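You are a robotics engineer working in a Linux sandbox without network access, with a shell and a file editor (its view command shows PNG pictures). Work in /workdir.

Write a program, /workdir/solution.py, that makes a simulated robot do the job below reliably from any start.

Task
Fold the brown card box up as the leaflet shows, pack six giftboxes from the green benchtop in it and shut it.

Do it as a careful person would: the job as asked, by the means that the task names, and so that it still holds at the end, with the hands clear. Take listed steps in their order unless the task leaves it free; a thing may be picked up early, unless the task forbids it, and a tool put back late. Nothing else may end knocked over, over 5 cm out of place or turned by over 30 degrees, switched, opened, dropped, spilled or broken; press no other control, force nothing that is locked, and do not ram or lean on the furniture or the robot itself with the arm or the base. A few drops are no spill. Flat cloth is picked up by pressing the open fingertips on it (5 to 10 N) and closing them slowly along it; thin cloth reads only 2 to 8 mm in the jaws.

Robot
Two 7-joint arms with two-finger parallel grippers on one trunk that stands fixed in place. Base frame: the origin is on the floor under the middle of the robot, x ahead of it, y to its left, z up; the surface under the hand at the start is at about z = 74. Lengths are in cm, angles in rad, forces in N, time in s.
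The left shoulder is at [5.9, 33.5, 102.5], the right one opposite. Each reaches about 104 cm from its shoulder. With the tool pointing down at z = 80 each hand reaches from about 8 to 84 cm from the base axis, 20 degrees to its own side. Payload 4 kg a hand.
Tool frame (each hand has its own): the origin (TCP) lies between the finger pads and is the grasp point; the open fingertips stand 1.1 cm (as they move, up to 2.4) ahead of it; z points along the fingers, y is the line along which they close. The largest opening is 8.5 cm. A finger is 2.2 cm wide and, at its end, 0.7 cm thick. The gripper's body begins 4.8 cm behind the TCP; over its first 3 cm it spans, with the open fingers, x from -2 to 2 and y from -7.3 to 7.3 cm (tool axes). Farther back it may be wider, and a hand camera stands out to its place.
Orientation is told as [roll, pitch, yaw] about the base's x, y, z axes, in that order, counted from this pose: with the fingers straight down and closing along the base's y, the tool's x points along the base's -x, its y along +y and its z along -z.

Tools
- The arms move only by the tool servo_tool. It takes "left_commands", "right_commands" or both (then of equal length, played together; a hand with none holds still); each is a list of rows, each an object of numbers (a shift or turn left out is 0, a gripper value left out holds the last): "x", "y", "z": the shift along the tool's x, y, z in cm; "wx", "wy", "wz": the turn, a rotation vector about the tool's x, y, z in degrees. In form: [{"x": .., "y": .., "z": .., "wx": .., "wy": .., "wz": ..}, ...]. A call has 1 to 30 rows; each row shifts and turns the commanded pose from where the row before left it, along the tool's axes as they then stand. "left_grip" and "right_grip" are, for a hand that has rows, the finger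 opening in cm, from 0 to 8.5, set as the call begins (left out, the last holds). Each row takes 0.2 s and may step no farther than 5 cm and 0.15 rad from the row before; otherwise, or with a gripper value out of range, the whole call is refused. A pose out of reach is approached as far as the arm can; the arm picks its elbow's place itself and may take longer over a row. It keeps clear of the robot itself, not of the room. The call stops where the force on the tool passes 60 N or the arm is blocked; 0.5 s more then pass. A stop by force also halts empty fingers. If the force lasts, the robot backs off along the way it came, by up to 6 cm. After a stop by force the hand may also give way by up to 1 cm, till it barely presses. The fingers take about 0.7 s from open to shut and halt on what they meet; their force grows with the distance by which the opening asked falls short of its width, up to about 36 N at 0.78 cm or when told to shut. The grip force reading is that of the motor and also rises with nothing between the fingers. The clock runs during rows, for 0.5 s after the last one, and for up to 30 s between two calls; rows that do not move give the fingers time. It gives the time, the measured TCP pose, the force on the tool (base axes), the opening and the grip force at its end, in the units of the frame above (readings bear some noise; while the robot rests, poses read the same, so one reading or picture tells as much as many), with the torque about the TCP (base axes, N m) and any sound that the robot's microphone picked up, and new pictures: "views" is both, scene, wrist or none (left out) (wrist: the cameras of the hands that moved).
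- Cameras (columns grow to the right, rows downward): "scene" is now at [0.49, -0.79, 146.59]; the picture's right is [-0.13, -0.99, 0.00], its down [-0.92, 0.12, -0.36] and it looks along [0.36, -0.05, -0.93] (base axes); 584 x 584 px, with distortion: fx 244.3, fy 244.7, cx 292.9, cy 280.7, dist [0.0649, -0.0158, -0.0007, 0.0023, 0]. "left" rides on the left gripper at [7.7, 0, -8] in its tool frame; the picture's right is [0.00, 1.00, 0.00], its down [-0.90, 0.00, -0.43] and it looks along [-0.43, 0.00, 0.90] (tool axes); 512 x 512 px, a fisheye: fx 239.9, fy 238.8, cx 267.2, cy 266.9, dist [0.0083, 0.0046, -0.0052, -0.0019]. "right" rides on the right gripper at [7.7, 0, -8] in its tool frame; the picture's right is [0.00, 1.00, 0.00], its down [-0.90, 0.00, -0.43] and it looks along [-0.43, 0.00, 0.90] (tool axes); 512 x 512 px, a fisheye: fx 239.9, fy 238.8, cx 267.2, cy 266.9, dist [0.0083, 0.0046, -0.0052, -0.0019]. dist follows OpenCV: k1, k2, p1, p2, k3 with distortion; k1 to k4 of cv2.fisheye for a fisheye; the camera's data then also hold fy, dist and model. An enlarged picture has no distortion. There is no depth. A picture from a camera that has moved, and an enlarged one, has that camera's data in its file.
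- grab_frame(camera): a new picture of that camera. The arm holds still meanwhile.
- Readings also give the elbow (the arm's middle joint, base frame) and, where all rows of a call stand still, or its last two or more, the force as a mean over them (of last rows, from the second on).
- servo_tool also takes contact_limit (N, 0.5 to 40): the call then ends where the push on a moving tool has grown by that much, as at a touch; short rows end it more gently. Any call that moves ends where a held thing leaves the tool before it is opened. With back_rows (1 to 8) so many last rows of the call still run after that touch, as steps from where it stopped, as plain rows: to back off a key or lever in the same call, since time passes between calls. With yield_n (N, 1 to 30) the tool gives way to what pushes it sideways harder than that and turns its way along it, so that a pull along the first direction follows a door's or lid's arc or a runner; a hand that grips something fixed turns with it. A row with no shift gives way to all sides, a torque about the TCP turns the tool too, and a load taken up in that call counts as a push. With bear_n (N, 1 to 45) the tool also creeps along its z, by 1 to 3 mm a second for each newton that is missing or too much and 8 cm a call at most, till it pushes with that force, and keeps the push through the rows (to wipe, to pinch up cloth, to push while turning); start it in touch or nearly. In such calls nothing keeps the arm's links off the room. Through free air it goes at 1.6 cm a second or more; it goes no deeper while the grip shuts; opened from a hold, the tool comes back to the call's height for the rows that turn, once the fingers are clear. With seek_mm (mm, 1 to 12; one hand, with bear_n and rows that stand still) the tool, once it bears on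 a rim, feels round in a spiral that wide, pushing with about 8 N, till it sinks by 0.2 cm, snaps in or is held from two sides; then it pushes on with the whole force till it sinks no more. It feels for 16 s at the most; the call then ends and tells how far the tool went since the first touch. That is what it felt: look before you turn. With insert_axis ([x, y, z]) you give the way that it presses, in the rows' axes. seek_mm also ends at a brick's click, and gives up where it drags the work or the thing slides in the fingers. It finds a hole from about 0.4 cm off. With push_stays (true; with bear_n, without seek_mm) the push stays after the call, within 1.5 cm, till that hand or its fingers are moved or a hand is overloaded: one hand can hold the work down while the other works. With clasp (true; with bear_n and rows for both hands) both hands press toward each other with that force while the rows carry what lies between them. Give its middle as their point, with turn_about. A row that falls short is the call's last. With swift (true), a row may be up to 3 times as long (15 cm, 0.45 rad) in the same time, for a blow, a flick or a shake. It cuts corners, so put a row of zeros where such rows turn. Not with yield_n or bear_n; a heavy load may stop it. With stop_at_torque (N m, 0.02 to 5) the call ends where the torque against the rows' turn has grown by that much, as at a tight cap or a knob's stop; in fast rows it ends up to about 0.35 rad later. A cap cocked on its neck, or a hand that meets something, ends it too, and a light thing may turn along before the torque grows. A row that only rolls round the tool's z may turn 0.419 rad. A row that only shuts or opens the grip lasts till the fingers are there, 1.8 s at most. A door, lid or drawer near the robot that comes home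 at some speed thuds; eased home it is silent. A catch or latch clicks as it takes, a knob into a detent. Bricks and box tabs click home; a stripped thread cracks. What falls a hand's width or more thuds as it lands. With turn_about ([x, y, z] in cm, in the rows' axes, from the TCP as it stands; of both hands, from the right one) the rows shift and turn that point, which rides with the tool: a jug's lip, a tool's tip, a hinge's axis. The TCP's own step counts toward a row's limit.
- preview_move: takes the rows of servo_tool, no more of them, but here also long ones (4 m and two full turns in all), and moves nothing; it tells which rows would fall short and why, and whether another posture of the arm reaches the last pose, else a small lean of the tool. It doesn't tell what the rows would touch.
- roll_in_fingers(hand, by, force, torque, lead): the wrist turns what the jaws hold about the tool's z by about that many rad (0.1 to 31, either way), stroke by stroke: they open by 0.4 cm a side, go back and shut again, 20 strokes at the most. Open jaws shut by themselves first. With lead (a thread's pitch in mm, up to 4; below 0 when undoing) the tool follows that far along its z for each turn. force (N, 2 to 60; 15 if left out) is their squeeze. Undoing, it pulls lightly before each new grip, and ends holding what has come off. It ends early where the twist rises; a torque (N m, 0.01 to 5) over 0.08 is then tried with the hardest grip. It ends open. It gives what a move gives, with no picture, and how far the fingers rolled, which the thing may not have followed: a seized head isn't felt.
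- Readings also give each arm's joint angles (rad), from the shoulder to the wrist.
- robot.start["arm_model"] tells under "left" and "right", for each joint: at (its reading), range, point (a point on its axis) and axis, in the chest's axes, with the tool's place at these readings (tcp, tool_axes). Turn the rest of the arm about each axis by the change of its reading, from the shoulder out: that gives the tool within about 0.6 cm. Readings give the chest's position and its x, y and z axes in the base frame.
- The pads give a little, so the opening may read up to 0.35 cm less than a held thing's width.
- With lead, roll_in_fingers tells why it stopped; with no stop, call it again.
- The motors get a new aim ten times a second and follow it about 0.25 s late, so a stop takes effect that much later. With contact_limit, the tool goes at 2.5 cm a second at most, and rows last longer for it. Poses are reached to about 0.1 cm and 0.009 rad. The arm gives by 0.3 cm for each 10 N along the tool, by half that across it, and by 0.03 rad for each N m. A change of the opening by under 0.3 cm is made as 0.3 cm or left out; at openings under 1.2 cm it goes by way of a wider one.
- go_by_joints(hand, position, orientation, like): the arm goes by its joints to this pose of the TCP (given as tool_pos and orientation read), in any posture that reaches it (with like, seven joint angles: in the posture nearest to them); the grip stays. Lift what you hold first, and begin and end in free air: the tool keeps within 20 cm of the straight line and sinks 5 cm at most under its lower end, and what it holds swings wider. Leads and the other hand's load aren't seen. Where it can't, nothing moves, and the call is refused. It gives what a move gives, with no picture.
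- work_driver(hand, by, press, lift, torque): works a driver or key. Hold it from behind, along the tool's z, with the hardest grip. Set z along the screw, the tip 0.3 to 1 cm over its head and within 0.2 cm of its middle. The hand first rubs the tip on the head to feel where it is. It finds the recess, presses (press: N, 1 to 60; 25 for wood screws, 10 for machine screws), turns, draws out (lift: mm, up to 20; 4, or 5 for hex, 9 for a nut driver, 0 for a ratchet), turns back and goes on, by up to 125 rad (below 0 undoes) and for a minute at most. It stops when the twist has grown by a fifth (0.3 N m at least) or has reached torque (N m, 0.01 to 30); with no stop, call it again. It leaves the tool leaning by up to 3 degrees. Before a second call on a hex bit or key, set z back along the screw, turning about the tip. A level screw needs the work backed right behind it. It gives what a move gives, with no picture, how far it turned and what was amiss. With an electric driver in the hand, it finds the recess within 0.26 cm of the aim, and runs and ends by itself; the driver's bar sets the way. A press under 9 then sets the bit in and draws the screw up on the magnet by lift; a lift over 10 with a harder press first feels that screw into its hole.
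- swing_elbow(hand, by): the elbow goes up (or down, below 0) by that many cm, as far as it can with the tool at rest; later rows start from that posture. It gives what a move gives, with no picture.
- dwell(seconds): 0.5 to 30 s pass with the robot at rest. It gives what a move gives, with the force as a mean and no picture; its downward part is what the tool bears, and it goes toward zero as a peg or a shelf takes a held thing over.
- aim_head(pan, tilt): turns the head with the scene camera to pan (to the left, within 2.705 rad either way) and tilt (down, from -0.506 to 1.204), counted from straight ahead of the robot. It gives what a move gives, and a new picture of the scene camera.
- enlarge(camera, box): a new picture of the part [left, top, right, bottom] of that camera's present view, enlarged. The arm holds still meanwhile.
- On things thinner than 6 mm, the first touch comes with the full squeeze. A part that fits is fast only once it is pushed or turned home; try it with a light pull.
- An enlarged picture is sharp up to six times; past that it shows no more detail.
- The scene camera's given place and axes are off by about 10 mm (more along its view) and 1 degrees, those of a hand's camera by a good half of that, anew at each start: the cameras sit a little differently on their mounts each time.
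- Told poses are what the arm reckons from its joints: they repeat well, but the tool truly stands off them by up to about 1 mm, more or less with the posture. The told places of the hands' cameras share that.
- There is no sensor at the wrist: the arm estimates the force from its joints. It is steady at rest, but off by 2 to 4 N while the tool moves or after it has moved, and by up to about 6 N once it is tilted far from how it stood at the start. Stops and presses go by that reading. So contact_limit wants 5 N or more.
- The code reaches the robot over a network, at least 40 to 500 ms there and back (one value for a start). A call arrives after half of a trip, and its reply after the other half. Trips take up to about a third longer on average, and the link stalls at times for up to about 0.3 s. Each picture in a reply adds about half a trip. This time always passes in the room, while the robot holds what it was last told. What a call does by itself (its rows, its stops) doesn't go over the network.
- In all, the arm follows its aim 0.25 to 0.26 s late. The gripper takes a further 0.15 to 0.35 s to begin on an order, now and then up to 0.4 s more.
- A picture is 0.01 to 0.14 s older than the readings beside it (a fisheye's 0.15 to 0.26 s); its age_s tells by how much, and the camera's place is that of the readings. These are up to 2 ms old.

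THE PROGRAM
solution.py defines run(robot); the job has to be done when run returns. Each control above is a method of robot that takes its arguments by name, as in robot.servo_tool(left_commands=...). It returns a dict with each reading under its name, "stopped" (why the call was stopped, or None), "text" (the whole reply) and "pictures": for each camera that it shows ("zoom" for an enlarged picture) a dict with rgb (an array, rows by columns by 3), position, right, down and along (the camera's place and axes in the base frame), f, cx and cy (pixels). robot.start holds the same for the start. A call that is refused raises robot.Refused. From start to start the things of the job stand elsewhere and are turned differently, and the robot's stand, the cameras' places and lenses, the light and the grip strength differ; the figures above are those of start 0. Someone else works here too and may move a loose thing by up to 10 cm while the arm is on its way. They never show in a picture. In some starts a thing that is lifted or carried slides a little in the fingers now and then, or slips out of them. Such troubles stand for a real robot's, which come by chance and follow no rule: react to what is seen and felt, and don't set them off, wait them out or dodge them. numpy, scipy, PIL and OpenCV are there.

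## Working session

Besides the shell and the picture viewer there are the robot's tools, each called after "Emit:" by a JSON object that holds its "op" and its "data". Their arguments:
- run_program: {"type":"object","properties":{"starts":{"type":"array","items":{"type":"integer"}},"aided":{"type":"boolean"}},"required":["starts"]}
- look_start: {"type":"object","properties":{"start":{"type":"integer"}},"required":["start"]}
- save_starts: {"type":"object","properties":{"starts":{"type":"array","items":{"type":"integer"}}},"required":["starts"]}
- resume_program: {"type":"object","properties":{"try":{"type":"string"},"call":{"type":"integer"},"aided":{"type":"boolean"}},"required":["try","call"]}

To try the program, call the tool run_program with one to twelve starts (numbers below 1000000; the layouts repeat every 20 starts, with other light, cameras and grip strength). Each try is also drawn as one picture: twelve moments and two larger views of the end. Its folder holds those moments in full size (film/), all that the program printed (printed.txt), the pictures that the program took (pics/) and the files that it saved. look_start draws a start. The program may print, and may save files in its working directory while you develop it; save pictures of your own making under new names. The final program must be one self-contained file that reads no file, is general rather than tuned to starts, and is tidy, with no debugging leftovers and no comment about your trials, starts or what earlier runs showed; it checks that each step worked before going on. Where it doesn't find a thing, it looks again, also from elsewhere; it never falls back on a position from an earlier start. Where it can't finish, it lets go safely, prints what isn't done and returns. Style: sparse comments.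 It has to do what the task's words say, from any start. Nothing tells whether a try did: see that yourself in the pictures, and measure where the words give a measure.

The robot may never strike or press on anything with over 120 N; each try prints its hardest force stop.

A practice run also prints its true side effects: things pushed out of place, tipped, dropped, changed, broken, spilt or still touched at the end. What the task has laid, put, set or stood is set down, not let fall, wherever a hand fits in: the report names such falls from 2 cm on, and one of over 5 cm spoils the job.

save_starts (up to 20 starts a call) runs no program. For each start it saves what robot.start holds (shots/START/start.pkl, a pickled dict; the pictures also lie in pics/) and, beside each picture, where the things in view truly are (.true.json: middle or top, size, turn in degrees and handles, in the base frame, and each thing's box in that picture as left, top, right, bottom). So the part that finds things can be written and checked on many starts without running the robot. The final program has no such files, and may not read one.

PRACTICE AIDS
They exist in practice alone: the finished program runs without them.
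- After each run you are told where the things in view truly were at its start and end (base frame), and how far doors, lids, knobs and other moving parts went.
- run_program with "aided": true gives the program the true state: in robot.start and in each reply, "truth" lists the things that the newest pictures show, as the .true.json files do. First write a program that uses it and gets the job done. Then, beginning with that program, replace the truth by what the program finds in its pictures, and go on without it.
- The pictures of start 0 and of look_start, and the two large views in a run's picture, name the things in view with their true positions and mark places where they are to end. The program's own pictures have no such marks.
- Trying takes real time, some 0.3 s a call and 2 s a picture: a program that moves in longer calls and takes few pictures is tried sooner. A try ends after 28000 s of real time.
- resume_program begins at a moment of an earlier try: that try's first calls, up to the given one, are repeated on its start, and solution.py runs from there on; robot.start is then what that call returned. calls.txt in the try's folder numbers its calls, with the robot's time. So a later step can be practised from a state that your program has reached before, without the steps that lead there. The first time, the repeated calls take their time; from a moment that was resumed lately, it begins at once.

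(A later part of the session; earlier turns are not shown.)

```bash
cd /workdir && sed -n 1,134p src/c_job.py
```

```text
TRIES = 4
LEANS = 0, -12, -24, 12
SLOTS = [(3.1, 0), (3.1, 5.9), (-2.4, 5.9), (-2.4, -5.9), (3.1, -5.9), (-2.4, 0)]  # in the left hand's order
FOOTPRINT = vec(*[(u, v) for u in (-2.1, 0, 2.1) for v in (-2.1, 0, 2.1)], *mirrored((-1.1, 3.4), (1.1, 3.4)))


class Job:
    def __init__(self, robot):
        self.arms = Arms(robot)
        self.eyes = Eyes(robot, self.arms)
        self.box = self.eyes.box
        self.holder = self.home = None
        self.set_frame()

    # Looking and holding

    def set_frame(self):
        self.arms.origin = vec(self.box['x'], self.box['y'], self.box['z'])
        self.arms.axes = rot(Z, self.box['yaw'])

    def local(self, points):
        return (points - self.arms.origin) @ self.arms.axes

    def place(self, gift):
        u, v, _ = self.local(position(gift))
        return u, v, gift['yaw'] - self.box['yaw']

    def clearance(self, spots, gifts):
        """Room between spots (u, v) and these giftboxes."""
        room = 9.0
        for u, v, yaw in map(self.place, gifts):
            out = np.abs((np.asarray(spots) - (u, v)) @ rot(Z, yaw)[:2, :2]) - GIFT / 2
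            room = min(room, out.max(1).min())
        return room

    def headroom(self):
        return max(10, max(s[..., 2].max() for s in box_slabs(self.box)) - self.box['z'] + 1.5)

    def park(self, hands, u, higher=0):
        z = self.headroom()

        def perch(h, u, fwd):
            return {h: [(vec(u, 15 * h, z + 2 + higher), aim(fwd, 12 * h))]}

        options = [(u - nearer, fwd) for nearer in (0, 4, 8) for fwd in (0, 10)]
        best = {h: self.arms.rank([(h, *option) for option in options], perch)[0] for h in hands}
        self.arms.play({h: [self.arms.lifted(h, z)] + 3 * perch(*best[h])[h] for h in hands})
        self.arms.resync(hands)

    def look(self, u, free=(), sprung=()):
        self.holder = None
        for h in BOTH:
            with suppress(Blocked):
                self.arms.untwist(h)
        for higher in (0, 10, 20):
            with suppress(Blocked):
                self.park(BOTH, u, higher)
            shots = self.eyes.grab()
            if self.eyes.track(free, higher > 0, sprung):
                self.set_frame()
                return self.eyes.find_gifts(shots)
        raise GiveUp('the box is not to be seen')

    def glance(self):
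        """Make sure, from where the hands are, that the box is still in its place."""
        before = dict(self.box)
        self.eyes.grab()
        found = self.eyes.track()
        self.set_frame()
        if not found or apart(self.box, before, 0.2) > 1.5:
            raise Blocked('the box has moved')

    def hold(self, h, u, v, fwd=0, newtons=34, height=CARD):
        R, z = aim(fwd, 20 * h), self.headroom()
        self.arms.move(h, [self.arms.lifted(h, z), ((u, v, z), R)], grip=0)
        self.holder = h
        self.arms.press(h, (u, v, height), R, newtons)
        self.glance()

    def on_rim(self, h, fwd=0):
        return vec(-6.8, 7.5 * h, RIM + HALF), aim(fwd, 20 * h)

    def hold_rim(self, h):
        fwd, = self.arms.choose([(0,), (-8,), (-15,)], lambda fwd: {h: [self.on_rim(h, fwd)]})
        u, v, height = self.on_rim(h)[0]
        self.hold(h, u, v, fwd, 28, height)

    def retreat(self):
        """Let go of the card and draw back, all but the hand that holds the box down."""
        arms = self.arms
        for h in BOTH:
            tip, R = arms.pose(h)
            if tip[2] < self.headroom() and h != self.holder:
                grip = min(arms.width(h) + 1.5, 8.5) if arms.width(h) > arms.grip[h] + 0.1 else None
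                with suppress(Blocked):
                    arms.move(h, [(tip, R)] * 4 + [(tip - 7 * R[:, 2], R)], grip=grip, step=1.5)

    def view(self, u, v, z, fwd, side, yaw):
        with suppress(Blocked):
            self.arms.play({h: [((u, v * h, z), aim(fwd, side * h, yaw * h))] * 3 for h in BOTH}, grip=0)
        return self.eyes.grab()

    def survey(self):
        """Measure the blank, the bench's height, and how the cameras sit on the hands."""
        arms, eyes = self.arms, self.eyes
        for h in BOTH:
            arms.untwist(h)
        if self.home is None and not eyes.track(wide=True):
            self.view(0, 18, 30, 0, 0, 0)
            if not eyes.track(wide=True):
                raise Blocked('no blank in view')
        self.set_frame()
        self.home = arms.origin
        views = [self.view(10, 14, 13, 12, 25, 10), self.view(2, 13, 13, 0, 5, 70), self.view(8, 14, 16, 0, 12, 0)]
        if not (eyes.track() and eyes.calibrate(sum(views, []), z=1)):
            raise Blocked('the views disagree')
        self.set_frame()
        heights = []
        for h in BOTH:
            R = aim(0, 15 * h)
            arms.move(h, [((1, 6 * h, 10), R)])
            heights.append(arms.press(h, (1, 6 * h, CARD), R, 12))
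            self.park([h], 8)
        self.box['z'] += np.mean(heights) - 0.2
        eyes.calibrate(sum(views, []))
        self.set_frame()
        self.home = arms.origin
        for shots in views:
            eyes.find_gifts(shots)

    # Sides and wings
```

```bash
cd /workdir && sed -n 428,600p src/c_job.py; sed -n 672,729p src/c_job.py
```

```text
        self.box['lid flap'] = 65

    # Packing

    def inside(self, gift):
        return in_tray(self.box, position(gift))

    def others(self, gift):
        return [g for g in self.eyes.gifts if apart(g, gift) > 2]

    def obstacles(self, gift):
        slabs = box_slabs(self.box) + [s for g in self.others(gift) for s in gift_slabs(g)]
        return self.local(np.vstack([s.reshape(-1, 3) for s in slabs]))

    def plan_grasp(self, gift):
        """The room that the best grasp has, its hand, the slot to go to, and what picks the hand's turn and pitch."""
        u, v, yaw = self.place(gift)
        h, points = 1 if v > 0 else -1, self.obstacles(gift)
        points = points[points[:, 2] > 0.6]
        slot = max(SLOTS[::h], key=lambda s: min(self.clearance(FOOTPRINT + s, self.others(gift)), -0.3))

        def paths(turn, pitch):
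            R = rot(Z, turn) @ aim(pitch)
            return {h: [((u, v, z), R) for z in (0.6, 5, 9)] + [((slot[0], v, 5), R), ((*slot, 0.8), aim(pitch))]}

        def free(turn, pitch):
            return min(0.5, *(hand_room(vec(*tip), R, GIFT + 1.1, points) for tip, R in paths(turn, pitch)[h][:4]))

        least = ramp(gift['x'], [45, 70], [-50, -15])  # the wrist's roll ends here
        turns = sorted((t for t in yaw % 90 + vec(-180, -90, 0, 90) if least < (t + self.box['yaw']) * h < 150), key=abs)
        reach = {(turn, pitch): self.arms.leeway(paths(turn, pitch)) for pitch in (0, -12, 12, -22, 22) for turn in turns}
        rooms = {option: free(*option) for option in reach if reach[option] > min(max(reach.values()) - 1, 0)}
        room = max(rooms.values())
        return room, h, slot, partial(self.arms.choose, [o for o in rooms if rooms[o] > room - 0.25], paths)

    def merit(self, gift, shift):
        """How a giftbox would lie after a shift: on its side of the tray's wall, off the bench's edges, with room."""
        end = position(gift) + self.arms.axes @ shift
        spot = self.local(end)
        safe = end[0] >= min(gift['x'], 27) and abs(spot[1]) <= max(abs(spot[1] - shift[1]), 24)
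        room = np.linalg.norm((self.obstacles(gift) - spot)[:, :2], axis=1).min()
        return in_tray(self.box, end) == self.inside(gift), safe, room

    def shove(self, h, gift):
        """Push a giftbox along the bench by its side, to where it has more room."""
        arms, points, (u, v, _) = self.arms, self.obstacles(gift), self.place(gift)
        merit = partial(self.merit, gift)
        shifts = sorted((4.8 * vec(*cs(a), 0) for a in range(0, 360, 20)), key=merit, reverse=True)
        for shift, fwd in product(shifts, LEANS):
            R = aim(fwd)
            middle = vec(u, v, 0.4 + stand_off(Z, R))
            start, end = middle - shift, middle + 0.35 * shift
            if (merit(shift) > merit(0 * shift) and arms.leeway({h: [(start, R), (start + 5 * Z, R), (end, R)]}) > 1
                    and min(hand_room(start, R, 0, points), hand_room(end, R, 0, points[points[:, 2] > 2])) > 0):
                break
        else:
            return self.drag(h, gift)
        self.eyes.forget(gift)
        arms.move(h, [((*start[:2], self.headroom()), R)] + [(start + 4.5 * Z, R)] * 2, grip=0)
        arms.move(h, [(start, R), (end, R)], step=0.5, contact_limit=10)
        arms.move(h, [(middle, R), (middle + 5 * Z, R)], step=1)

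    def drag(self, h, gift):
        """Draw a giftbox by its top to where it has more room; one that stands or leans comes to lie flat."""
        arms, (u, v, yaw) = self.arms, self.place(gift)
        if gift['pitch']:
            shifts = [way * vec(*cs(yaw), 0) for way in (3, -3)]
        else:
            shifts = [far * vec(*cs(a), 0) for far in (1, 2, 3) for a in range(0, 360, 30)]
        shift, rim = max(shifts, key=partial(self.merit, gift)), self.local(gift_slabs(gift)[0].reshape(-1, 3))
        top = rim[rim[:, 2] > rim[:, 2].max() - 0.8].mean(0)
        side = h * (25 if abs(v) > 14 and u > 4 else 12 if abs(v) < 6 else 0)
        R, = arms.choose([(aim(fwd, side),) for fwd in LEANS], lambda R: {h: [(top, R), (top + shift, R)]})
        arms.move(h, [((*top[:2], self.headroom()), R), (top + 3 * Z, R), (top + 3 * Z, R)], grip=0)
        with suppress(Blocked):
            arms.move(h, [((*top[:2], 1.2), R)], step=0.2, contact_limit=5)
        self.eyes.forget(gift)
        if self.inside(gift):
            self.hold_rim(-h)
        tip = arms.pose(h)[0] - 0.2 * Z
        arms.move(h, [(tip, R), (tip + shift, R), (tip + shift, R)], step=0.3)
        arms.move(h, [(tip + shift + 4 * Z, R)], step=1)

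    def pack_one(self, gift, attempt):
        arms, eyes = self.arms, self.eyes
        room, h, slot, pick = self.plan_grasp(gift)
        if room < (0.3 if attempt % 3 == 2 else 0) or gift['pitch']:
            by_side = attempt % 2 and gift['pitch'] < 50 and not self.inside(gift)
            return self.shove(h, gift) if by_side else self.drag(h, gift)
        turn, pitch = pick()
        (u, v, yaw), held = self.place(gift), aim(pitch)
        R, depth = rot(Z, turn) @ held, 0.5 + 1.1 * abs(cs(pitch)[1])
        arms.move(h, [((u, v, self.headroom()), R)] + [((u, v, 7), R)] * 3, grip=GIFT + 1.1)
        self.glance()
        eyes.forget(gift)
        seen = min(eyes.find_gifts(eyes.shots), key=partial(apart, gift), default=None)
        if seen is None or seen['pitch'] or np.hypot(*np.subtract(self.place(seen)[:2], (u, v))) > 1.5:
            raise Blocked('the giftbox has moved')
        # From straight above, a giftbox that lies on another can pass for one on the floor.
        gift = gift if attempt % 2 and gift['z'] > seen['z'] + 1 else seen
        u, v, seen_yaw = self.place(gift)
        R, z = rot(Z, turn + (seen_yaw - yaw + 45) % 90 - 45) @ held, gift['z'] - self.box['z'] + depth
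        arms.move(h, [((u, v, 4.5), R)])
        arms.move(h, [((u, v, z), R)], step=0.5, contact_limit=10)
        arms.move(h, [((u, v, z), R)] * 4, grip=GIFT - 0.3)
        if arms.width(h) < GIFT - 0.17:
            raise Blocked('missed the giftbox')
        eyes.forget(gift)
        try:
            self.carry(h, R, held, slot, depth)
        finally:
            if arms.width(h) > GIFT - 0.17:
                self.set_down(h, depth)

    def carry(self, h, R, held, slot, depth):
        """Take a giftbox round the lid's wing and just over the side, and line it up with its slot."""
        arms, z = self.arms, depth + RIM + 0.65
        u, v, _ = arms.pose(h)[0]
        arms.move(h, [((u, v, z), R)], step=1.2, carrying=True)
        arms.move(h, [((slot[0], v, z), R)] + [((*slot, z), held)] * 3, step=3.5, carrying=True)
        self.eyes.grab()
        self.eyes.track()
        self.set_frame()
        tip, R = arms.pose(h)
        x, y, bottom = arms.origin + arms.axes @ (tip - depth * Z)
        guess = {'x': x, 'y': y, 'z': bottom, 'yaw': np.degrees(np.arctan2(*(arms.axes @ R)[:2, 1] * (-1, 1))), 'pitch': 0.0}
        gift, filled, _ = fit_gift([s for s in self.eyes.shots if s.hand == h], self.box, guess, z=0.2, pitch=4, yaw=1)
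        slid = self.place(gift)[0] - tip[0] if filled > 0.4 else 0
        arms.move(h, [((slot[0] - slid, slot[1], z), held)], step=1.5, carrying=True)

    def set_down(self, h, depth):
        tip, R = self.arms.pose(h, True)
        with suppress(Blocked):
            self.arms.move(h, [((*tip[:2], depth), R)], step=0.4, carrying=True, contact_limit=8)
        tip = self.arms.pose(h)[0] + 0.1 * Z
        self.arms.move(h, [(tip, R)] * 3 + [(tip + 6 * Z, R)], grip=GIFT + 0.6, step=1.5)

    def astray(self):
        """The giftboxes yet to be moved; first those in the tray that are in the way of the lid or of another."""
        def needs_moving(gift):
            rim = self.local(gift_slabs(gift)[0].reshape(-1, 3))
            slots = sum(self.clearance(FOOTPRINT + slot, [gift]) < -0.3 for slot in SLOTS)
            return (np.abs(rim - (0.7, 0, 0)) > (5.9, 9.1, 2.5)).any() or slots > 1 and not all(map(self.inside, gifts))

        gifts = self.eyes.gifts
        return sorted(filter(needs_moving, gifts),
                      key=lambda g: (not self.inside(g), -self.plan_grasp(g)[0], abs(self.place(g)[0] - 3)))

    def pack(self):
        eyes, turns = self.eyes, 0
        for _ in range(7 * GIFTS):
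            for u, v in ((-6, 22), (2, 13), (16, 22)):
                if len(eyes.gifts) < GIFTS:
                    eyes.find_gifts(self.view(u, v, self.headroom() + 2, 0, 5, 70))
                    eyes.slipped |= len(eyes.gifts) < GIFTS
            gifts = self.astray()
            if not gifts:
                break
            try:
                self.pack_one(gifts[turns // 3 % len(gifts)], turns)
            except Blocked:
                eyes.slipped = True
                self.retreat()
            self.look(6)
            turns = turns + 1 if len(self.astray()) >= len(gifts) else 0
        packed = sum(map(self.inside, eyes.gifts))
        if packed < GIFTS:
            raise GiveUp(f'only {packed} giftboxes are in the box')

    # Shutting

    def clamp(self, h, rise, gap=0.0):
        """The open hand with one pad behind the back wall and the other fingertip on the lid."""
        arms.move(h, [clamp(3, 0.5), (tip + 6 * Z, R)], step=1)

    # The whole job

    def steps(self):
        """Each step's aim and action, from which u it is checked, the angles to be seen, and how it may spring back."""
        yield 'find the blank', self.survey, 8, {}
        for h in BOTH:
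            yield f'fold the {NAME[h]} side up', partial(self.raise_side, h), 6, {NAME[h] + ' side': (79, 100)}
        for h in BOTH:
            ears = {NAME[h] + end: (76, 125) for end in (' front ear', ' back ear')}
            yield f'fold the {NAME[h]} ears in', partial(self.fold_ears, h), 6, ears
        yield 'fold the front wall up', self.lift_front, 4, {'front wall': (24, 100)}
        yield 'lock the inner wall', self.lock_front, 6, {'front wall': (80, 100)}, [
            {'front wall': 51, 'wall top': 57, 'inner wall': angle} for angle in (54, 9)]
        yield 'fold the back wall', self.raise_back, 16, {'tilt': (25, 62), 'back wall': (25, 62)}
        for h in BOTH:
            yield f'fold the {NAME[h]} wing in', partial(self.raise_wing, h), 16, {NAME[h] + ' lid wing': (84, 115)}
        yield 'set the tray down', self.lower_tray, 12, {'tilt': (-9, 9), 'back wall': (20, 70)}
        yield 'fold the flap in', self.fold_flap, 20, {'back wall': (20, 70), 'lid flap': (48, 95)}
        yield 'pack the giftboxes', self.pack, 10, {'back wall': (20, 70)}
        yield 'shut the lid', self.shut, 4, {'back wall + lid': (175, 190)}, [{'back wall': 55, 'lid': 50, 'lid flap': 42}]

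    def amiss(self, u, goal, sprung):
        """Which of the goal's angles is out of its range, if any."""
        self.look(u, [name for names in goal for name in names.split(' + ')], sprung)
        for names, (low, high) in goal.items():
            angle = sum(self.box[name] for name in names.split(' + '))
            if not low <= angle <= high:
                return f'{names} at {angle:.0f} degrees'

    def ensure(self, action, u, goal, sprung=()):
        for _ in range(TRIES):
            try:
                action()
            except Blocked as error:
                trouble = error
                self.retreat()
                self.amiss(u, goal, sprung)
            else:
                trouble = self.amiss(u, goal, sprung) and self.amiss(u + (6 if u < 10 else -6), goal, sprung)
                if not trouble:
                    return
        raise GiveUp(trouble)


def run(robot):
    job = Job(robot)
    steps = list(job.steps())
    try:
        while steps:
            job.ensure(*steps[0][1:])
            del steps[0]
    except (Blocked, GiveUp, robot.Refused) as trouble:
        with suppress(Blocked, robot.Refused):
            job.retreat()
            job.park(BOTH, 8)
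        print(f'Not done ({trouble}):', ', '.join(step[0] for step in steps))
```

```bash
cd /workdir && sed -n 215,394p src/b_eyes.py; cat src/x_exp.py
```

```text
def locate(shots, box, free, far, turns):
    return best_of(shots, [settle(shots, guess, free) for guess in [box] + search(shots, box, far, turns)])


def ear_angle(shots, box, name):
    """Inside the box an ear has no outline against the bench, but its cut edge shows as a dark line."""
    end, h = np.sign(PANELS[name][3][0, 0, :2])
    tip = np.abs(PANELS[name][3][0, :, 0]).max()
    u = np.linspace(EAR_U + 0.8, tip - 0.2, 30)
    edge = np.c_[end * u, h * ramp(u, [tip - 1.9, tip], [13.85, 12.9]), np.full(30, HALF)]
    dark = [cv2.morphologyEx(shot.light[..., 0], cv2.MORPH_BLACKHAT, np.ones((9, 9))) for shot in shots]
    R, t = panel_frames(box)['tilt']
    slot = slab([(-6.8, 3.5 * h), (-6.8, 7.7 * h), (-6, 7.7 * h), (-6, 3.5 * h)], 0, CARD) @ R.T + t
    dark = [image * (1 - shot.silhouette([slot], box)) for shot, image in zip(shots, dark)]

    def darkness(angle):
        R, t = panel_frames({**box, name: angle})[name]
        return sum(np.sqrt(sample(image, shot.project(edge @ R.T + t, box))).mean() for shot, image in zip(shots, dark))

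    return max(range(-40, 151, 2), key=darkness)


def fit_gift(shots, box, gift, others=(), **spread):
    """A giftbox's pose near a guess, and how well (0 to 1) the pictures bear it out."""
    beside = [s for other in others for s in gift_slabs(other)]
    state = fit(shots, {**box, **gift}, lambda g: gift_slabs(g) + beside, {'x': 1, 'y': 1, 'yaw': 10, **spread}, 'gift',
                (8, 4, 3))
    filled = overlap(shots, state, gift_slabs, 'gift')[1]
    offsets = np.concatenate([shot.edges(gift_slabs(state), state, 'gift', 4)[2] for shot in shots])
    return {key: state[key] for key in gift}, filled, (np.abs(offsets) < 1.5).sum() / len(shots) / GIFT_SLAB.shape[1]


def explained(shots, box, gift, others=()):
    """The votes that this giftbox alone accounts for; those against it may be owed to shade or a wall, and count less."""
    beside = [s for other in others for s in gift_slabs(other)]
    return sum(np.maximum(shot.gift, -0.3)[shot.silhouette(gift_slabs(gift), box) > shot.silhouette(beside, box)].sum()
               for shot in shots)


def tumbled(shots, box, flat, others):
    """A giftbox that has slipped may lean, stand on edge or lie on another; the way that best explains the pictures."""
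    shifts = np.stack(np.meshgrid(*[np.arange(-3, 3.1, 0.3)] * 2, [0]), -1).reshape(-1, 1, 1, 3)
    ways = [flat]
    for pitch, under in TUMBLES:
        c, s = cs(pitch)
        z = flat['z'] + under + (GIFT * s + GIFT_HEIGHT * (c - 1)) / 2
        guesses = [{**flat, 'z': z, 'pitch': pitch, 'yaw': yaw} for yaw in range(0, 360, 15)]
        rims = np.array([gift_slabs(guess)[0].reshape(-1, 3) for guess in guesses])
        tops = (0.85 * rims + 0.15 * rims.mean(1, keepdims=True))[:, np.argsort(-rims[0, :, 2], kind='stable')[:30:2]]
        votes = sum(sample(shot.gift, shot.project(tops + shifts, box)).mean(2) for shot in shots)
        shift, k = np.unravel_index(ndimage.uniform_filter1d(votes, 2, 1, mode='wrap').argmax(), votes.shape)
        ways.append({**guesses[k], **dict(zip('xy', shifts[shift, 0, 0, :2] + (flat['x'], flat['y'])))})

    scores = vec(*[explained(shots, box, way, others) for way in ways])
    return ways[scores.argmax()] if scores[0] < 0.85 * scores.max() > 100 else flat


def spot_gifts(shots, box, slipped, cell=0.3, far=42):
    """The giftboxes round the box and in it."""
    steps = np.arange(-far, far, cell)
    grid = np.stack(np.meshgrid(steps + box['x'], steps + box['y'], box['z'] + GIFT_HEIGHT, indexing='ij'), -1)[:, :, 0]
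    votes, weights = 0, 1e-12
    for shot in shots:
        vote, ray = sample(shot.gift, shot.project(grid, box)), shot.picture['position'] - grid
        walled_off = in_tray(box, grid) != in_tray(box, grid + ray * (RIM - GIFT_HEIGHT) / ray[..., 2:])
        weight = np.abs(vote) * ~(walled_off & (vote < 0)) / np.linalg.norm(ray, axis=2) ** 4
        votes, weights = votes + vote * weight, weights + weight
    votes = np.maximum(votes / weights, 0).astype(np.float32)
    patch = np.stack(np.meshgrid(*[np.arange(-12, 13) * cell] * 2, indexing='ij'), -1)
    scores = []
    for yaw in range(0, 90, 10):
        out = np.abs(patch @ rot(Z, yaw)[:2, :2]).max(2) - GIFT / 2
        inside, ring = out < 0, (out > 0) & (out < 0.7)
        scores.append(cv2.filter2D(votes, -1, inside / inside.sum() - 0.5 * ring / ring.sum()))
    yaws, scores, guesses = 10.0 * np.argmax(scores, 0), np.max(scores, 0), []
    scores[in_tray(box, grid, 7)] += 0.15 * slipped
    while scores.max() > 0.35 and len(guesses) < 14:
        at = np.unravel_index(scores.argmax(), scores.shape)
        packed = in_tray(box, grid[at])
        guesses.append({'x': grid[at][0], 'y': grid[at][1], 'z': box['z'] + CARD * packed, 'yaw': yaws[at], 'pitch': 0})
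        scores[np.linalg.norm(grid - grid[at], axis=2) < 3.8] = 0
    gifts = []
    for k, guess in enumerate(guesses):
        others = gifts + guesses[k + 1:]
        shot = max(shots, key=lambda s: overlap([s], {**box, **guess}, gift_slabs, 'gift')[0])
        flat, filled, rim = fit_gift([shot], box, guess, others)
        jumbled = slipped and in_tray(box, position(flat), 7)
        plain = filled > 0.35 and rim > 0.3
        gift = tumbled(shots, box, flat, others) if jumbled or slipped and plain else flat
        if plain or gift is not flat or jumbled and filled > 0.6:
            gifts.append(gift)

    def own_share(gift):
        return explained(shots, box, gift, [g for g in gifts if g is not gift]) / max(explained(shots, box, gift), 1)

    while slipped and gifts and min(map(own_share, gifts)) < 0.35:
        gifts.remove(min(gifts, key=own_share))
    return gifts


def position(thing):
    return vec(thing['x'], thing['y'], thing['z'])


def in_tray(box, points, margin=0):
    return (np.abs((points - position(box)) @ rot(Z, box['yaw']))[..., :2] < vec(BASE_U, BASE_V) + margin).all(-1)


def apart(a, b, per_degree=0.0):
    return np.hypot(a['x'] - b['x'], a['y'] - b['y']) + per_degree * abs(a['yaw'] - b['yaw'])


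class Eyes:
    """Keeps track of the box's pose and crease angles, of the cameras' mounts and of the giftboxes."""

    def __init__(self, robot, arms):
        self.robot, self.arms, self.gifts, self.slipped = robot, arms, [], False
        self.shots = [self.shot(h, robot.start) for h in BOTH]
        self.box = dict.fromkeys(['yaw', *PANELS, *MOUNT[1], *MOUNT[-1]], 0.0)
        x, y, _ = np.mean([arms.tool(h)[0] for h in BOTH], 0)
        self.box.update(x=x, y=y, z=BENCH)

    def shot(self, h, reply):
        shot = Shot(h, reply['pictures'][NAME[h]], self.arms.width(h))
        if self.slipped:
            shot.count_undersides(self.box)
        return shot

    def grab(self):
        self.shots = [self.shot(h, self.robot.grab_frame(camera=NAME[h])) for h in BOTH]
        return self.shots

    def explain(self, guess, free, wide):
        if wide:
            return locate(self.shots, guess, free, 27, range(-48, 49, 6))
        box = settle(self.shots, guess, free)
        if apart(box, guess, 0.2) > 1 or overlap(self.shots, box, box_slabs)[1] < 0.88:
            return locate(self.shots, guess, free, 12, range(-30, 31, 5))
        return box

    def track(self, free=(), wide=False, sprung=()):
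        """Find the box in the last pictures, and measure the angles named in free; tells whether it was found.

        sprung lists the angles that the box may have instead, if the last fold has not held.
        """
        ears = [name for name in free if name.endswith('ear')]
        guesses = [self.box] + [{**self.box, **angles} for angles in sprung]
        box = best_of(self.shots, [self.explain(guess, [n for n in free if n not in ears], wide) for guess in guesses])
        if overlap(self.shots, box, box_slabs)[1] < 0.55:
            return False
        for name in ears:
            box[name] = ear_angle([s for s in self.shots if name.startswith(NAME[s.hand])], box, name)
        for gift in self.gifts:
            if gift['z'] > self.box['z'] + HALF and in_tray(self.box, position(gift)):
                turn = box['yaw'] - self.box['yaw']
                x, y, _ = position(box) + rot(Z, turn) @ (position(gift) - position(self.box))
                gift.update(x=x, y=y, yaw=gift['yaw'] + turn)
        self.box.update(box)
        return True

    def calibrate(self, shots, **spread):
        """Fit the cameras' mounts to several views of the flat blank; tells whether all the views agree."""
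        box = fit(shots, self.box, box_slabs, {**POSE, **MOUNT[1], **MOUNT[-1], **spread})
        agreed = all(overlap([shot], box, box_slabs)[1] > 0.85 for shot in shots)
        if agreed:
            self.box.update(box)
        return agreed

    def find_gifts(self, shots):
        """Those seen now, and those seen before whose places may be hidden."""
        seen = spot_gifts(shots, self.box, self.slipped)
        hidden = [g for g in self.gifts if all(apart(g, s) > 3 for s in seen)]
        hidden.sort(key=lambda g: -overlap(shots, {**self.box, **g}, gift_slabs, 'gift')[1])
        self.gifts = seen + hidden[:max(GIFTS - len(seen), 0)]
        return seen

    def forget(self, gift):
        self.gifts = [g for g in self.gifts if apart(g, gift) > 2]

_carry, DROPS = Job.carry, []
def x_carry(j, h, R, held, slot, depth):
    arms = j.arms; tip = arms.pose(h)[0]
    near = [vec(*j.place(g)[:2], 0) for g in j.eyes.gifts if not j.inside(g) and j.place(g)[1] * h > 0]
    if h in DROPS or not near or abs(tip[1]) < 11:
        return _carry(j, h, R, held, slot, depth)
    DROPS.append(h)
    rng = np.random.default_rng(int(abs(j.box['x']) * 1000) + h)
    spot = min(near, key=lambda p: np.linalg.norm((p - tip)[:2]))
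    way = (tip - spot) * (1, 1, 0); way = rot(Z, rng.uniform(-40, 40)) @ way / np.linalg.norm(way)
    spot = spot + way * rng.uniform(1.5, 3.6); z = depth + RIM + 0.65
    arms.move(h, [((*tip[:2], z), R)], step=1.2, carrying=True)
    arms.move(h, [((*spot[:2], z), R)] * 2, step=2, carrying=True)
    arms.move(h, [((*spot[:2], z), R)] * 4, grip=GIFT + 1)
    arms.move(h, [((*spot[:2], z), R)] * 4, grip=GIFT - 0.3)
    log('!TANGLE', h, fmt(spot, 1))
    raise Blocked('tangle')
Job.carry = x_carry
_look = Job.look
def x_look(j, *a, **k):
    r = _look(j, *a, **k)
    odd = [f"{fmt(j.local(vec(*p)), 1)} t{t.get('tilt')}" for p, t in TGIFTS.items() if t.get('tilt', 0) > 5 or p[2] > 75.5]
    if odd: log('!   odd', *odd)
    return r
Job.look = x_look
for _n in ('shove', 'drag'):
    def _w(j, h, g, f=getattr(Job, _n), n=_n):
        log('!   ' + n, h); return f(j, h, g)
    setattr(Job, _n, _w)
```

```bash
cd /workdir && sed -n '/-- step 12/,$p' runs/081_start3/log.txt | grep -v '^!' | sed -n '60,140p' | cut -c1-260; ls runs/081_start3 | head; ls runs/081_start3/pics | tail -12; sed -n 1,127p src/dbg.py | head -130
```

```text
 [381] gifts seen 4 known 4 true 6
 [384] gifts seen 4 known 4 true 6
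   [384] gift (12 -23 7) p0 z0.0 room 0.5 slot (-2.4, 0)
 [388] glance sh0.98 err(0.0 -0.2)+0.3   
 [388] gifts seen 4 known 4 true 6
 [392] look sh0.99 err(0.0 -0.2)+0.2   
 [392] gifts seen 4 known 4 true 6
 [395] gifts seen 4 known 4 true 6
 [398] gifts seen 4 known 4 true 6
 [401] gifts seen 4 known 4 true 6
   [401] gift (12 -24 7) p0 z0.0 room 0.5 slot (-2.4, 0)
 [405] glance sh0.98 err(0.0 -0.2)+0.3   
 [405] gifts seen 4 known 4 true 6
 [409] look sh0.99 err(0.0 -0.2)+0.2   
 [409] gifts seen 4 known 4 true 6
 [412] gifts seen 4 known 4 true 6
 [415] gifts seen 4 known 4 true 6
 [418] gifts seen 4 known 4 true 6
   [418] gift (15 -17 12) p0 z0.0 room 0.3 slot (-2.4, 0)
 [422] glance sh0.98 err(0.1 -0.2)+0.4   
 [422] gifts seen 4 known 4 true 6
 [429] carry sh0.98 err(0.2 -0.2)+0.5   
   held (0.0 -0.0 -0.1) p2 0.95/0.44 true (-0.4 0.1 0.1) t0
 [435] look sh0.98 err(0.0 -0.2)+0.3   
 [435] gifts seen 4 known 4 true 6
 [438] gifts seen 4 known 4 true 6
 [441] gifts seen 4 known 4 true 6
 [444] gifts seen 4 known 4 true 6
   [444] gift (12 -24 7) p0 z0.0 room 0.5 slot (3.1, -5.9)
 [448] glance sh0.98 err(0.1 -0.2)+0.5   
 [448] gifts seen 4 known 4 true 6
 [452] look sh0.99 err(0.0 -0.2)+0.3   
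 [452] gifts seen 4 known 4 true 6
 [455] gifts seen 4 known 4 true 6
 [458] gifts seen 4 known 4 true 6
 [461] gifts seen 4 known 4 true 6
   [461] gift (12 -24 8) p0 z0.0 room 0.5 slot (3.1, -5.9)
 [465] glance sh0.98 err(0.1 -0.2)+0.5   
 [465] gifts seen 4 known 4 true 6
 [469] look sh0.99 err(0.0 -0.2)+0.3   
 [469] gifts seen 4 known 4 true 6
 [472] gifts seen 4 known 4 true 6
 [475] gifts seen 4 known 4 true 6
 [478] gifts seen 5 known 5 true 6
   [478] gift (12 -24 7) p0 z0.0 room 0.5 slot (3.1, -5.9)
 [482] glance sh0.98 err(0.0 -0.2)+0.4   
 [482] gifts seen 4 known 5 true 6
 [486] look sh0.98 err(0.0 -0.1)+0.4   
 [486] gifts seen 4 known 5 true 6
 [489] gifts seen 4 known 5 true 6
 [492] gifts seen 4 known 5 true 6
 [495] gifts seen 4 known 5 true 6
   [495] gift (-9 22 -4) p0 z0.0 room 0.5 slot (-2.4, 5.9)
 [499] glance sh0.98 err(0.1 -0.3)+0.2   
 [499] gifts seen 4 known 4 true 6
 [503] look sh0.99 err(0.0 -0.2)+0.2   
 [503] gifts seen 4 known 4 true 6
 [506] gifts seen 4 known 4 true 6
 [509] gifts seen 4 known 4 true 6
 [512] gifts seen 4 known 4 true 6
   [512] gift (12 -24 7) p0 z0.0 room 0.5 slot (3.1, -5.9)
 [516] glance sh0.98 err(0.0 -0.2)+0.4   
 [516] gifts seen 4 known 4 true 6
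 [520] look sh0.99 err(0.0 -0.2)+0.3   
 [520] gifts seen 4 known 4 true 6
 [523] gifts seen 4 known 4 true 6
 [526] gifts seen 4 known 4 true 6
 [529] gifts seen 4 known 4 true 6
   [529] gift (12 -24 7) p0 z0.0 room 0.5 slot (3.1, -5.9)
 [533] glance sh0.98 err(0.0 -0.2)+0.4   
 [533] gifts seen 4 known 4 true 6
 [537] look sh0.98 err(-0.0 -0.2)+0.3   
 [537] gifts seen 4 known 4 true 6
 [540] gifts seen 4 known 4 true 6
 [543] gifts seen 4 known 4 true 6
 [546] gifts seen 4 known 4 true 6
   [546] gift (12 -24 7) p0 z0.0 room 0.5 slot (3.1, -5.9)
 [550] glance sh0.98 err(0.0 -0.2)+0.4   
 [550] gifts seen 4 known 4 true 6
 [554] look sh0.98 err(-0.0 -0.2)+0.3   
 [554] gifts seen 4 known 4 true 6
calls.txt
film
film.png
log.txt
moves.txt
pics
printed.txt
solution.py
state0.pkl
state1.pkl
991_left.json
991_left.png
992_right.json
992_right.png
994_left.json
994_left.png
995_right.json
995_right.png
997_left.json
997_left.png
998_right.json
998_right.png


# ---- development hooks ----
import pickle, sys, traceback, time
def log(*a):
    with open('log.txt', 'a') as f:
        f.write(' '.join(map(str, a)) + '\n')
def fmt(a, n=2):
    return '(' + ' '.join(f'{x:.{n}f}' for x in a) + ')'
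TRUE, SEEN, TGIFTS = {}, {}, {}
class Spy:
    def __init__(s, robot):
        s.__dict__.update(robot=robot, n=0, start=robot.start, Refused=robot.Refused, last=robot.start)
        read_truth(robot.start)
    def __getattr__(s, name):
        def call(**kw):
            s.n += 1
            s.last = getattr(s.robot, name)(**kw)
            read_truth(s.last)
            return s.last
        return call
def read_truth(r):
    for t in r.get('truth', []):
        if t['name'] == 'brown card box':
            a = t['tilt']; yaw = t['yaw'] + 90; k = BASE_U * (1 - cs(a)[0])
            SEEN.update(x=t['centre'][0] - k * cs(yaw)[0], y=t['centre'][1] - k * cs(yaw)[1], yaw=yaw, tilt=a)
        elif 'now' in t:
            SEEN[t['name'][15:]] = t['now']
        elif t['name'] == 'giftbox':
            TGIFTS[tuple(t['centre'])] = t
    TRUE.update(SEEN)
GROUPS = (('T', ['tilt']), ('S', ['left side', 'right side']), ('EF', ['left front ear', 'right front ear']), ('EB', ['left back ear', 'right back ear']),
          ('F', ['front wall', 'wall top', 'inner wall']), ('B', ['back wall', 'lid', 'lid flap']), ('W', ['left lid wing', 'right lid wing']))
def show(seen):
    return ' '.join(tag + ':' + '/'.join(f'{seen[n]:.0f}' if n in seen else '?' for n in names) for tag, names in GROUPS if any(abs(seen.get(n, 0)) > 0.5 for n in names))
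def caller(skip):
    f = sys._getframe(2)
    while f.f_code.co_name in skip: f = f.f_back
    return f
_grab, _track, _find, _calib = Eyes.grab, Eyes.track, Eyes.find_gifts, Eyes.calibrate
def d_grab(e):
    SEEN.clear(); TGIFTS.clear(); return _grab(e)
def d_track(e, free=(), wide=False, sprung=()):
    before = dict(e.box); t0 = time.time(); ok = _track(e, free, wide, sprung); b = e.box; who = caller(()).f_code.co_name
    pickle.dump(dict(before=before, box=dict(b), seen=dict(SEEN), true=dict(TRUE), gifts=list(TGIFTS.values()), free=free, known=e.gifts, width={h: JOB.arms.width(h) for h in BOTH}), open(f'v{e.robot.n:03d}.pkl', 'wb'))
    o = f'[{e.robot.n}] {who} sh{overlap(e.shots, b, box_slabs)[1]:.2f}'; bad = not ok
    if apart(b, before, 0.2) > 0.7 and not wide: o += f" MOVED{fmt((vec(b['x'] - before['x'], b['y'] - before['y'], 0) @ rot(Z, b['yaw']))[:2], 1)}{b['yaw'] - before['yaw']:+.0f}"
    if 'x' in SEEN:
        d = vec(b['x'] - SEEN['x'], b['y'] - SEEN['y'], 0) @ rot(Z, b['yaw']); dy = b['yaw'] - SEEN['yaw']
        o += f' err{fmt(d[:2], 1)}{dy:+.1f}'; bad |= who != 'survey' and (np.abs(d).max() > 0.32 or abs(dy) > 1.5)
    o += ''.join(f" {n}={b[n]:.0f}" + (f"({SEEN[n]:.0f})" if n in SEEN else '') for n in free)
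    bad |= any(abs(b[n] - SEEN.get(n, b[n])) > 6 for n in free)
    log(('!' if bad else ' ') + o, '|' if free else '', show(SEEN) if free else '', '' if ok else 'LOST')
    return ok
def d_find(e, shots):
    seen = _find(e, shots); bad = []
    for g in seen if TGIFTS and caller(()).f_code.co_name != 'survey' else []:
        p = min(TGIFTS, key=lambda p: np.hypot(p[0] - g['x'], p[1] - g['y'])); d = np.hypot(p[0] - g['x'], p[1] - g['y'])
        if d > 1: bad.append(f"{d:.1f}@{fmt(JOB.place(g), 0)}")
    if bad or len(e.gifts) != 6: log(f'{"!" if bad else " "}[{e.robot.n}] gifts seen {len(seen)} known {len(e.gifts)} true {len(TGIFTS)}', *bad)
    return seen
def d_calib(e, shots, **spread):
    z = e.box['z']; ok = _calib(e, shots, **spread)
    log(f" calib {'' if ok else 'FAILED '}z {z:.2f}>{e.box['z']:.2f}", fmt([overlap([s], e.box, box_slabs)[1] for s in shots]) if spread else ''); return ok
Eyes.grab, Eyes.track, Eyes.find_gifts, Eyes.calibrate = d_grab, d_track, d_find, d_calib
_choose, _play, _retreat, _pack_one, _fit_gift = Arms.choose, Arms.play, Job.retreat, Job.pack_one, fit_gift
def d_choose(s, options, paths):
    o = _choose(s, options, paths); k = [x is o for x in s.rank(options, paths)].index(True)
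    m = min(s.margin(h, *p) for h, path in paths(*o).items() for p in path)
    who = sys._getframe(1).f_code.co_name; bad = 'fall short' in s.robot.last['text']
    if o is not options[0] or m < 4 or bad: log(f'{"!" if m < 1 or k or bad else " "}  {who} {"" if who == "drag" else fmt(o, 1) if who != "plan_tilt" else (round(max((b for a, b in o[0]), key=abs), 1), o[1])} room {m:.1f} rank {k}', s.robot.last['text'][:130] if bad else '')
    return o
_untwist = Arms.untwist
def d_untwist(s, h):
    q = s.reply[NAME[h] + '_joint angles'][5:]; _untwist(s, h); r = s.reply[NAME[h] + '_joint angles'][5:]
    if min(q) < 0: log(f'{"!" if min(r) < 0 else " "}  [{s.robot.n}] untwist {h} {q} > {r}')
Arms.untwist = d_untwist
def d_play(s, paths, grip=None, step=4.0, **kw):
    f = caller(('move', 'press', 'play', '_play')) if 0 else sys._getframe(1)
    while f.f_code.co_name in ('move', 'press', 'x_play'): f = f.f_back
    try:
        _play(s, paths, grip, step, **kw)
    finally:
        with open('moves.txt', 'a') as o:
            o.write(f'[{s.robot.n}] {f.f_code.co_name}:{f.f_lineno} ' + ' | '.join(f"{NAME[h][0]} {fmt(s.pose(h)[0])} d{fmt(s.pose(h, True)[0] - s.pose(h)[0], 1)} F{fmt(s.force(h), 0)} w{s.width(h):.2f} s{swivel(s, h):.0f} q{fmt(np.degrees(s.reply[NAME[h] + '_joint angles'])[4:], 0)}" for h in paths) + ' ' + str(s.reply.get('heard', '')) + '\n')
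        extra = [l for l in s.reply['text'].split('\n') if not l.startswith(('left_', 'right_', 'chest', 'head', 't:', 'stops so far')) and 'joints allow a turn' not in l]
        if extra and not (f.f_code.co_name == 'set_down' and 'as was asked' in extra[0]):
            log(f'{" " if "click" in extra[0] else "!"}  [{s.robot.n}] {f.f_code.co_name}:{f.f_lineno}', ' '.join(extra)[:200])
def swivel(s, h):
    p, R = s.tool(h); out = p - 31 * R[:, 2] - s.shoulder[h]; out /= np.linalg.norm(out)
    up = Z - out * out[2]; up /= np.linalg.norm(up); e = vec(*s.reply[NAME[h] + '_elbow']) - s.shoulder[h]
    return -h * np.degrees(np.arctan2(e @ np.cross(out, up), e @ up))
def d_retreat(j):
    if sys.exc_info()[1]: log('!RETREAT', [f'{f.name}:{f.lineno}' for f in traceback.extract_tb(sys.exc_info()[2]) if f.name not in ('move', 'd_play', 'play', 'check', 'ensure', 'd_pack_one')][-3:], str(sys.exc_info()[1])[:60])
    _retreat(j)
def d_pack_one(j, g, attempt):
    r = j.plan_grasp(g); log(f'{"!" if r[0] < 0.3 or g["pitch"] or j.inside(g) else " "}  [{j.arms.robot.n}] gift {fmt(j.place(g), 0)} p{g["pitch"]} z{g["z"] - j.box["z"]:.1f} room {r[0]:.1f} slot {r[2]}'); _pack_one(j, g, attempt)
def fit_gift(shots, box, gift, others=(), **spread):
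    out = _fit_gift(shots, box, gift, others, **spread)
    if spread:
        g = out[0]; t = min(TGIFTS, key=lambda p: abs(p[2] - g['z'] - 0.8) + np.hypot(p[0] - g['x'], p[1] - g['y']), default=None)
        loc = lambda x, y, z: fmt((vec(x - gift['x'], y - gift['y'], z - gift['z']) @ rot(Z, box['yaw'])), 1)
        log(f"   held {loc(g['x'], g['y'], g['z'])} p{g['pitch']:.0f} {out[1]:.2f}/{out[2]:.2f}", f"true {loc(t[0], t[1], t[2] - 0.8)} t{TGIFTS[t].get('tilt')}" if t else '')
    return out
Arms.choose, Arms.play, Job.retreat, Job.pack_one = d_choose, d_play, d_retreat, d_pack_one
def run(robot):
    global JOB
    if RESUME: robot.start['pictures'] = {n: dict(rgb=np.full((8, 8, 3), 99), cx=0, cy=0, f=1, right=X, down=Y, along=Z) for n in ('left', 'right')}
    JOB = Job(Spy(robot)); t0 = time.time()
    try:
        steps = list(JOB.steps())
        if RESUME:
            st = pickle.loads(RESUME)
            JOB.eyes.box.update(st['box']); JOB.eyes.gifts = [{'pitch': 0, **g} for g in st['gifts']]; JOB.__dict__.update(st['job']); JOB.arms.__dict__.update(st['arms'])
            TRUE.update(st['true']); JOB.arms.robot.n = st['call']; JOB.set_frame()
        for i in STEPS or range(len(steps)):
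            log(f'-- step {i} at call {JOB.arms.robot.n}')
            pickle.dump(dict(box=JOB.box, gifts=JOB.eyes.gifts, job={k: v for k, v in JOB.__dict__.items() if k not in ('arms', 'eyes', 'box')}, true=TRUE, call=JOB.arms.robot.n,
                             arms={k: getattr(JOB.arms, k) for k in ('command', 'grip', 'origin', 'axes')}), open(f'state{i}.pkl', 'wb'))
            JOB.ensure(*steps[i][1:])
        log(f'!DONE {JOB.arms.robot.n} calls {time.time() - t0:.0f}s', show(TRUE))
    except Exception:
        log('!CRASH', [f'{f.name}:{f.lineno}' for f in traceback.extract_tb(sys.exc_info()[2])][1:], repr(sys.exc_info()[1]))
        JOB.arms.robot.grab_frame(camera='scene')
STEPS = RESUME = None
def peek(tag=''):
    JOB.eyes.grab(); log('!  peek', tag, show(SEEN))
```

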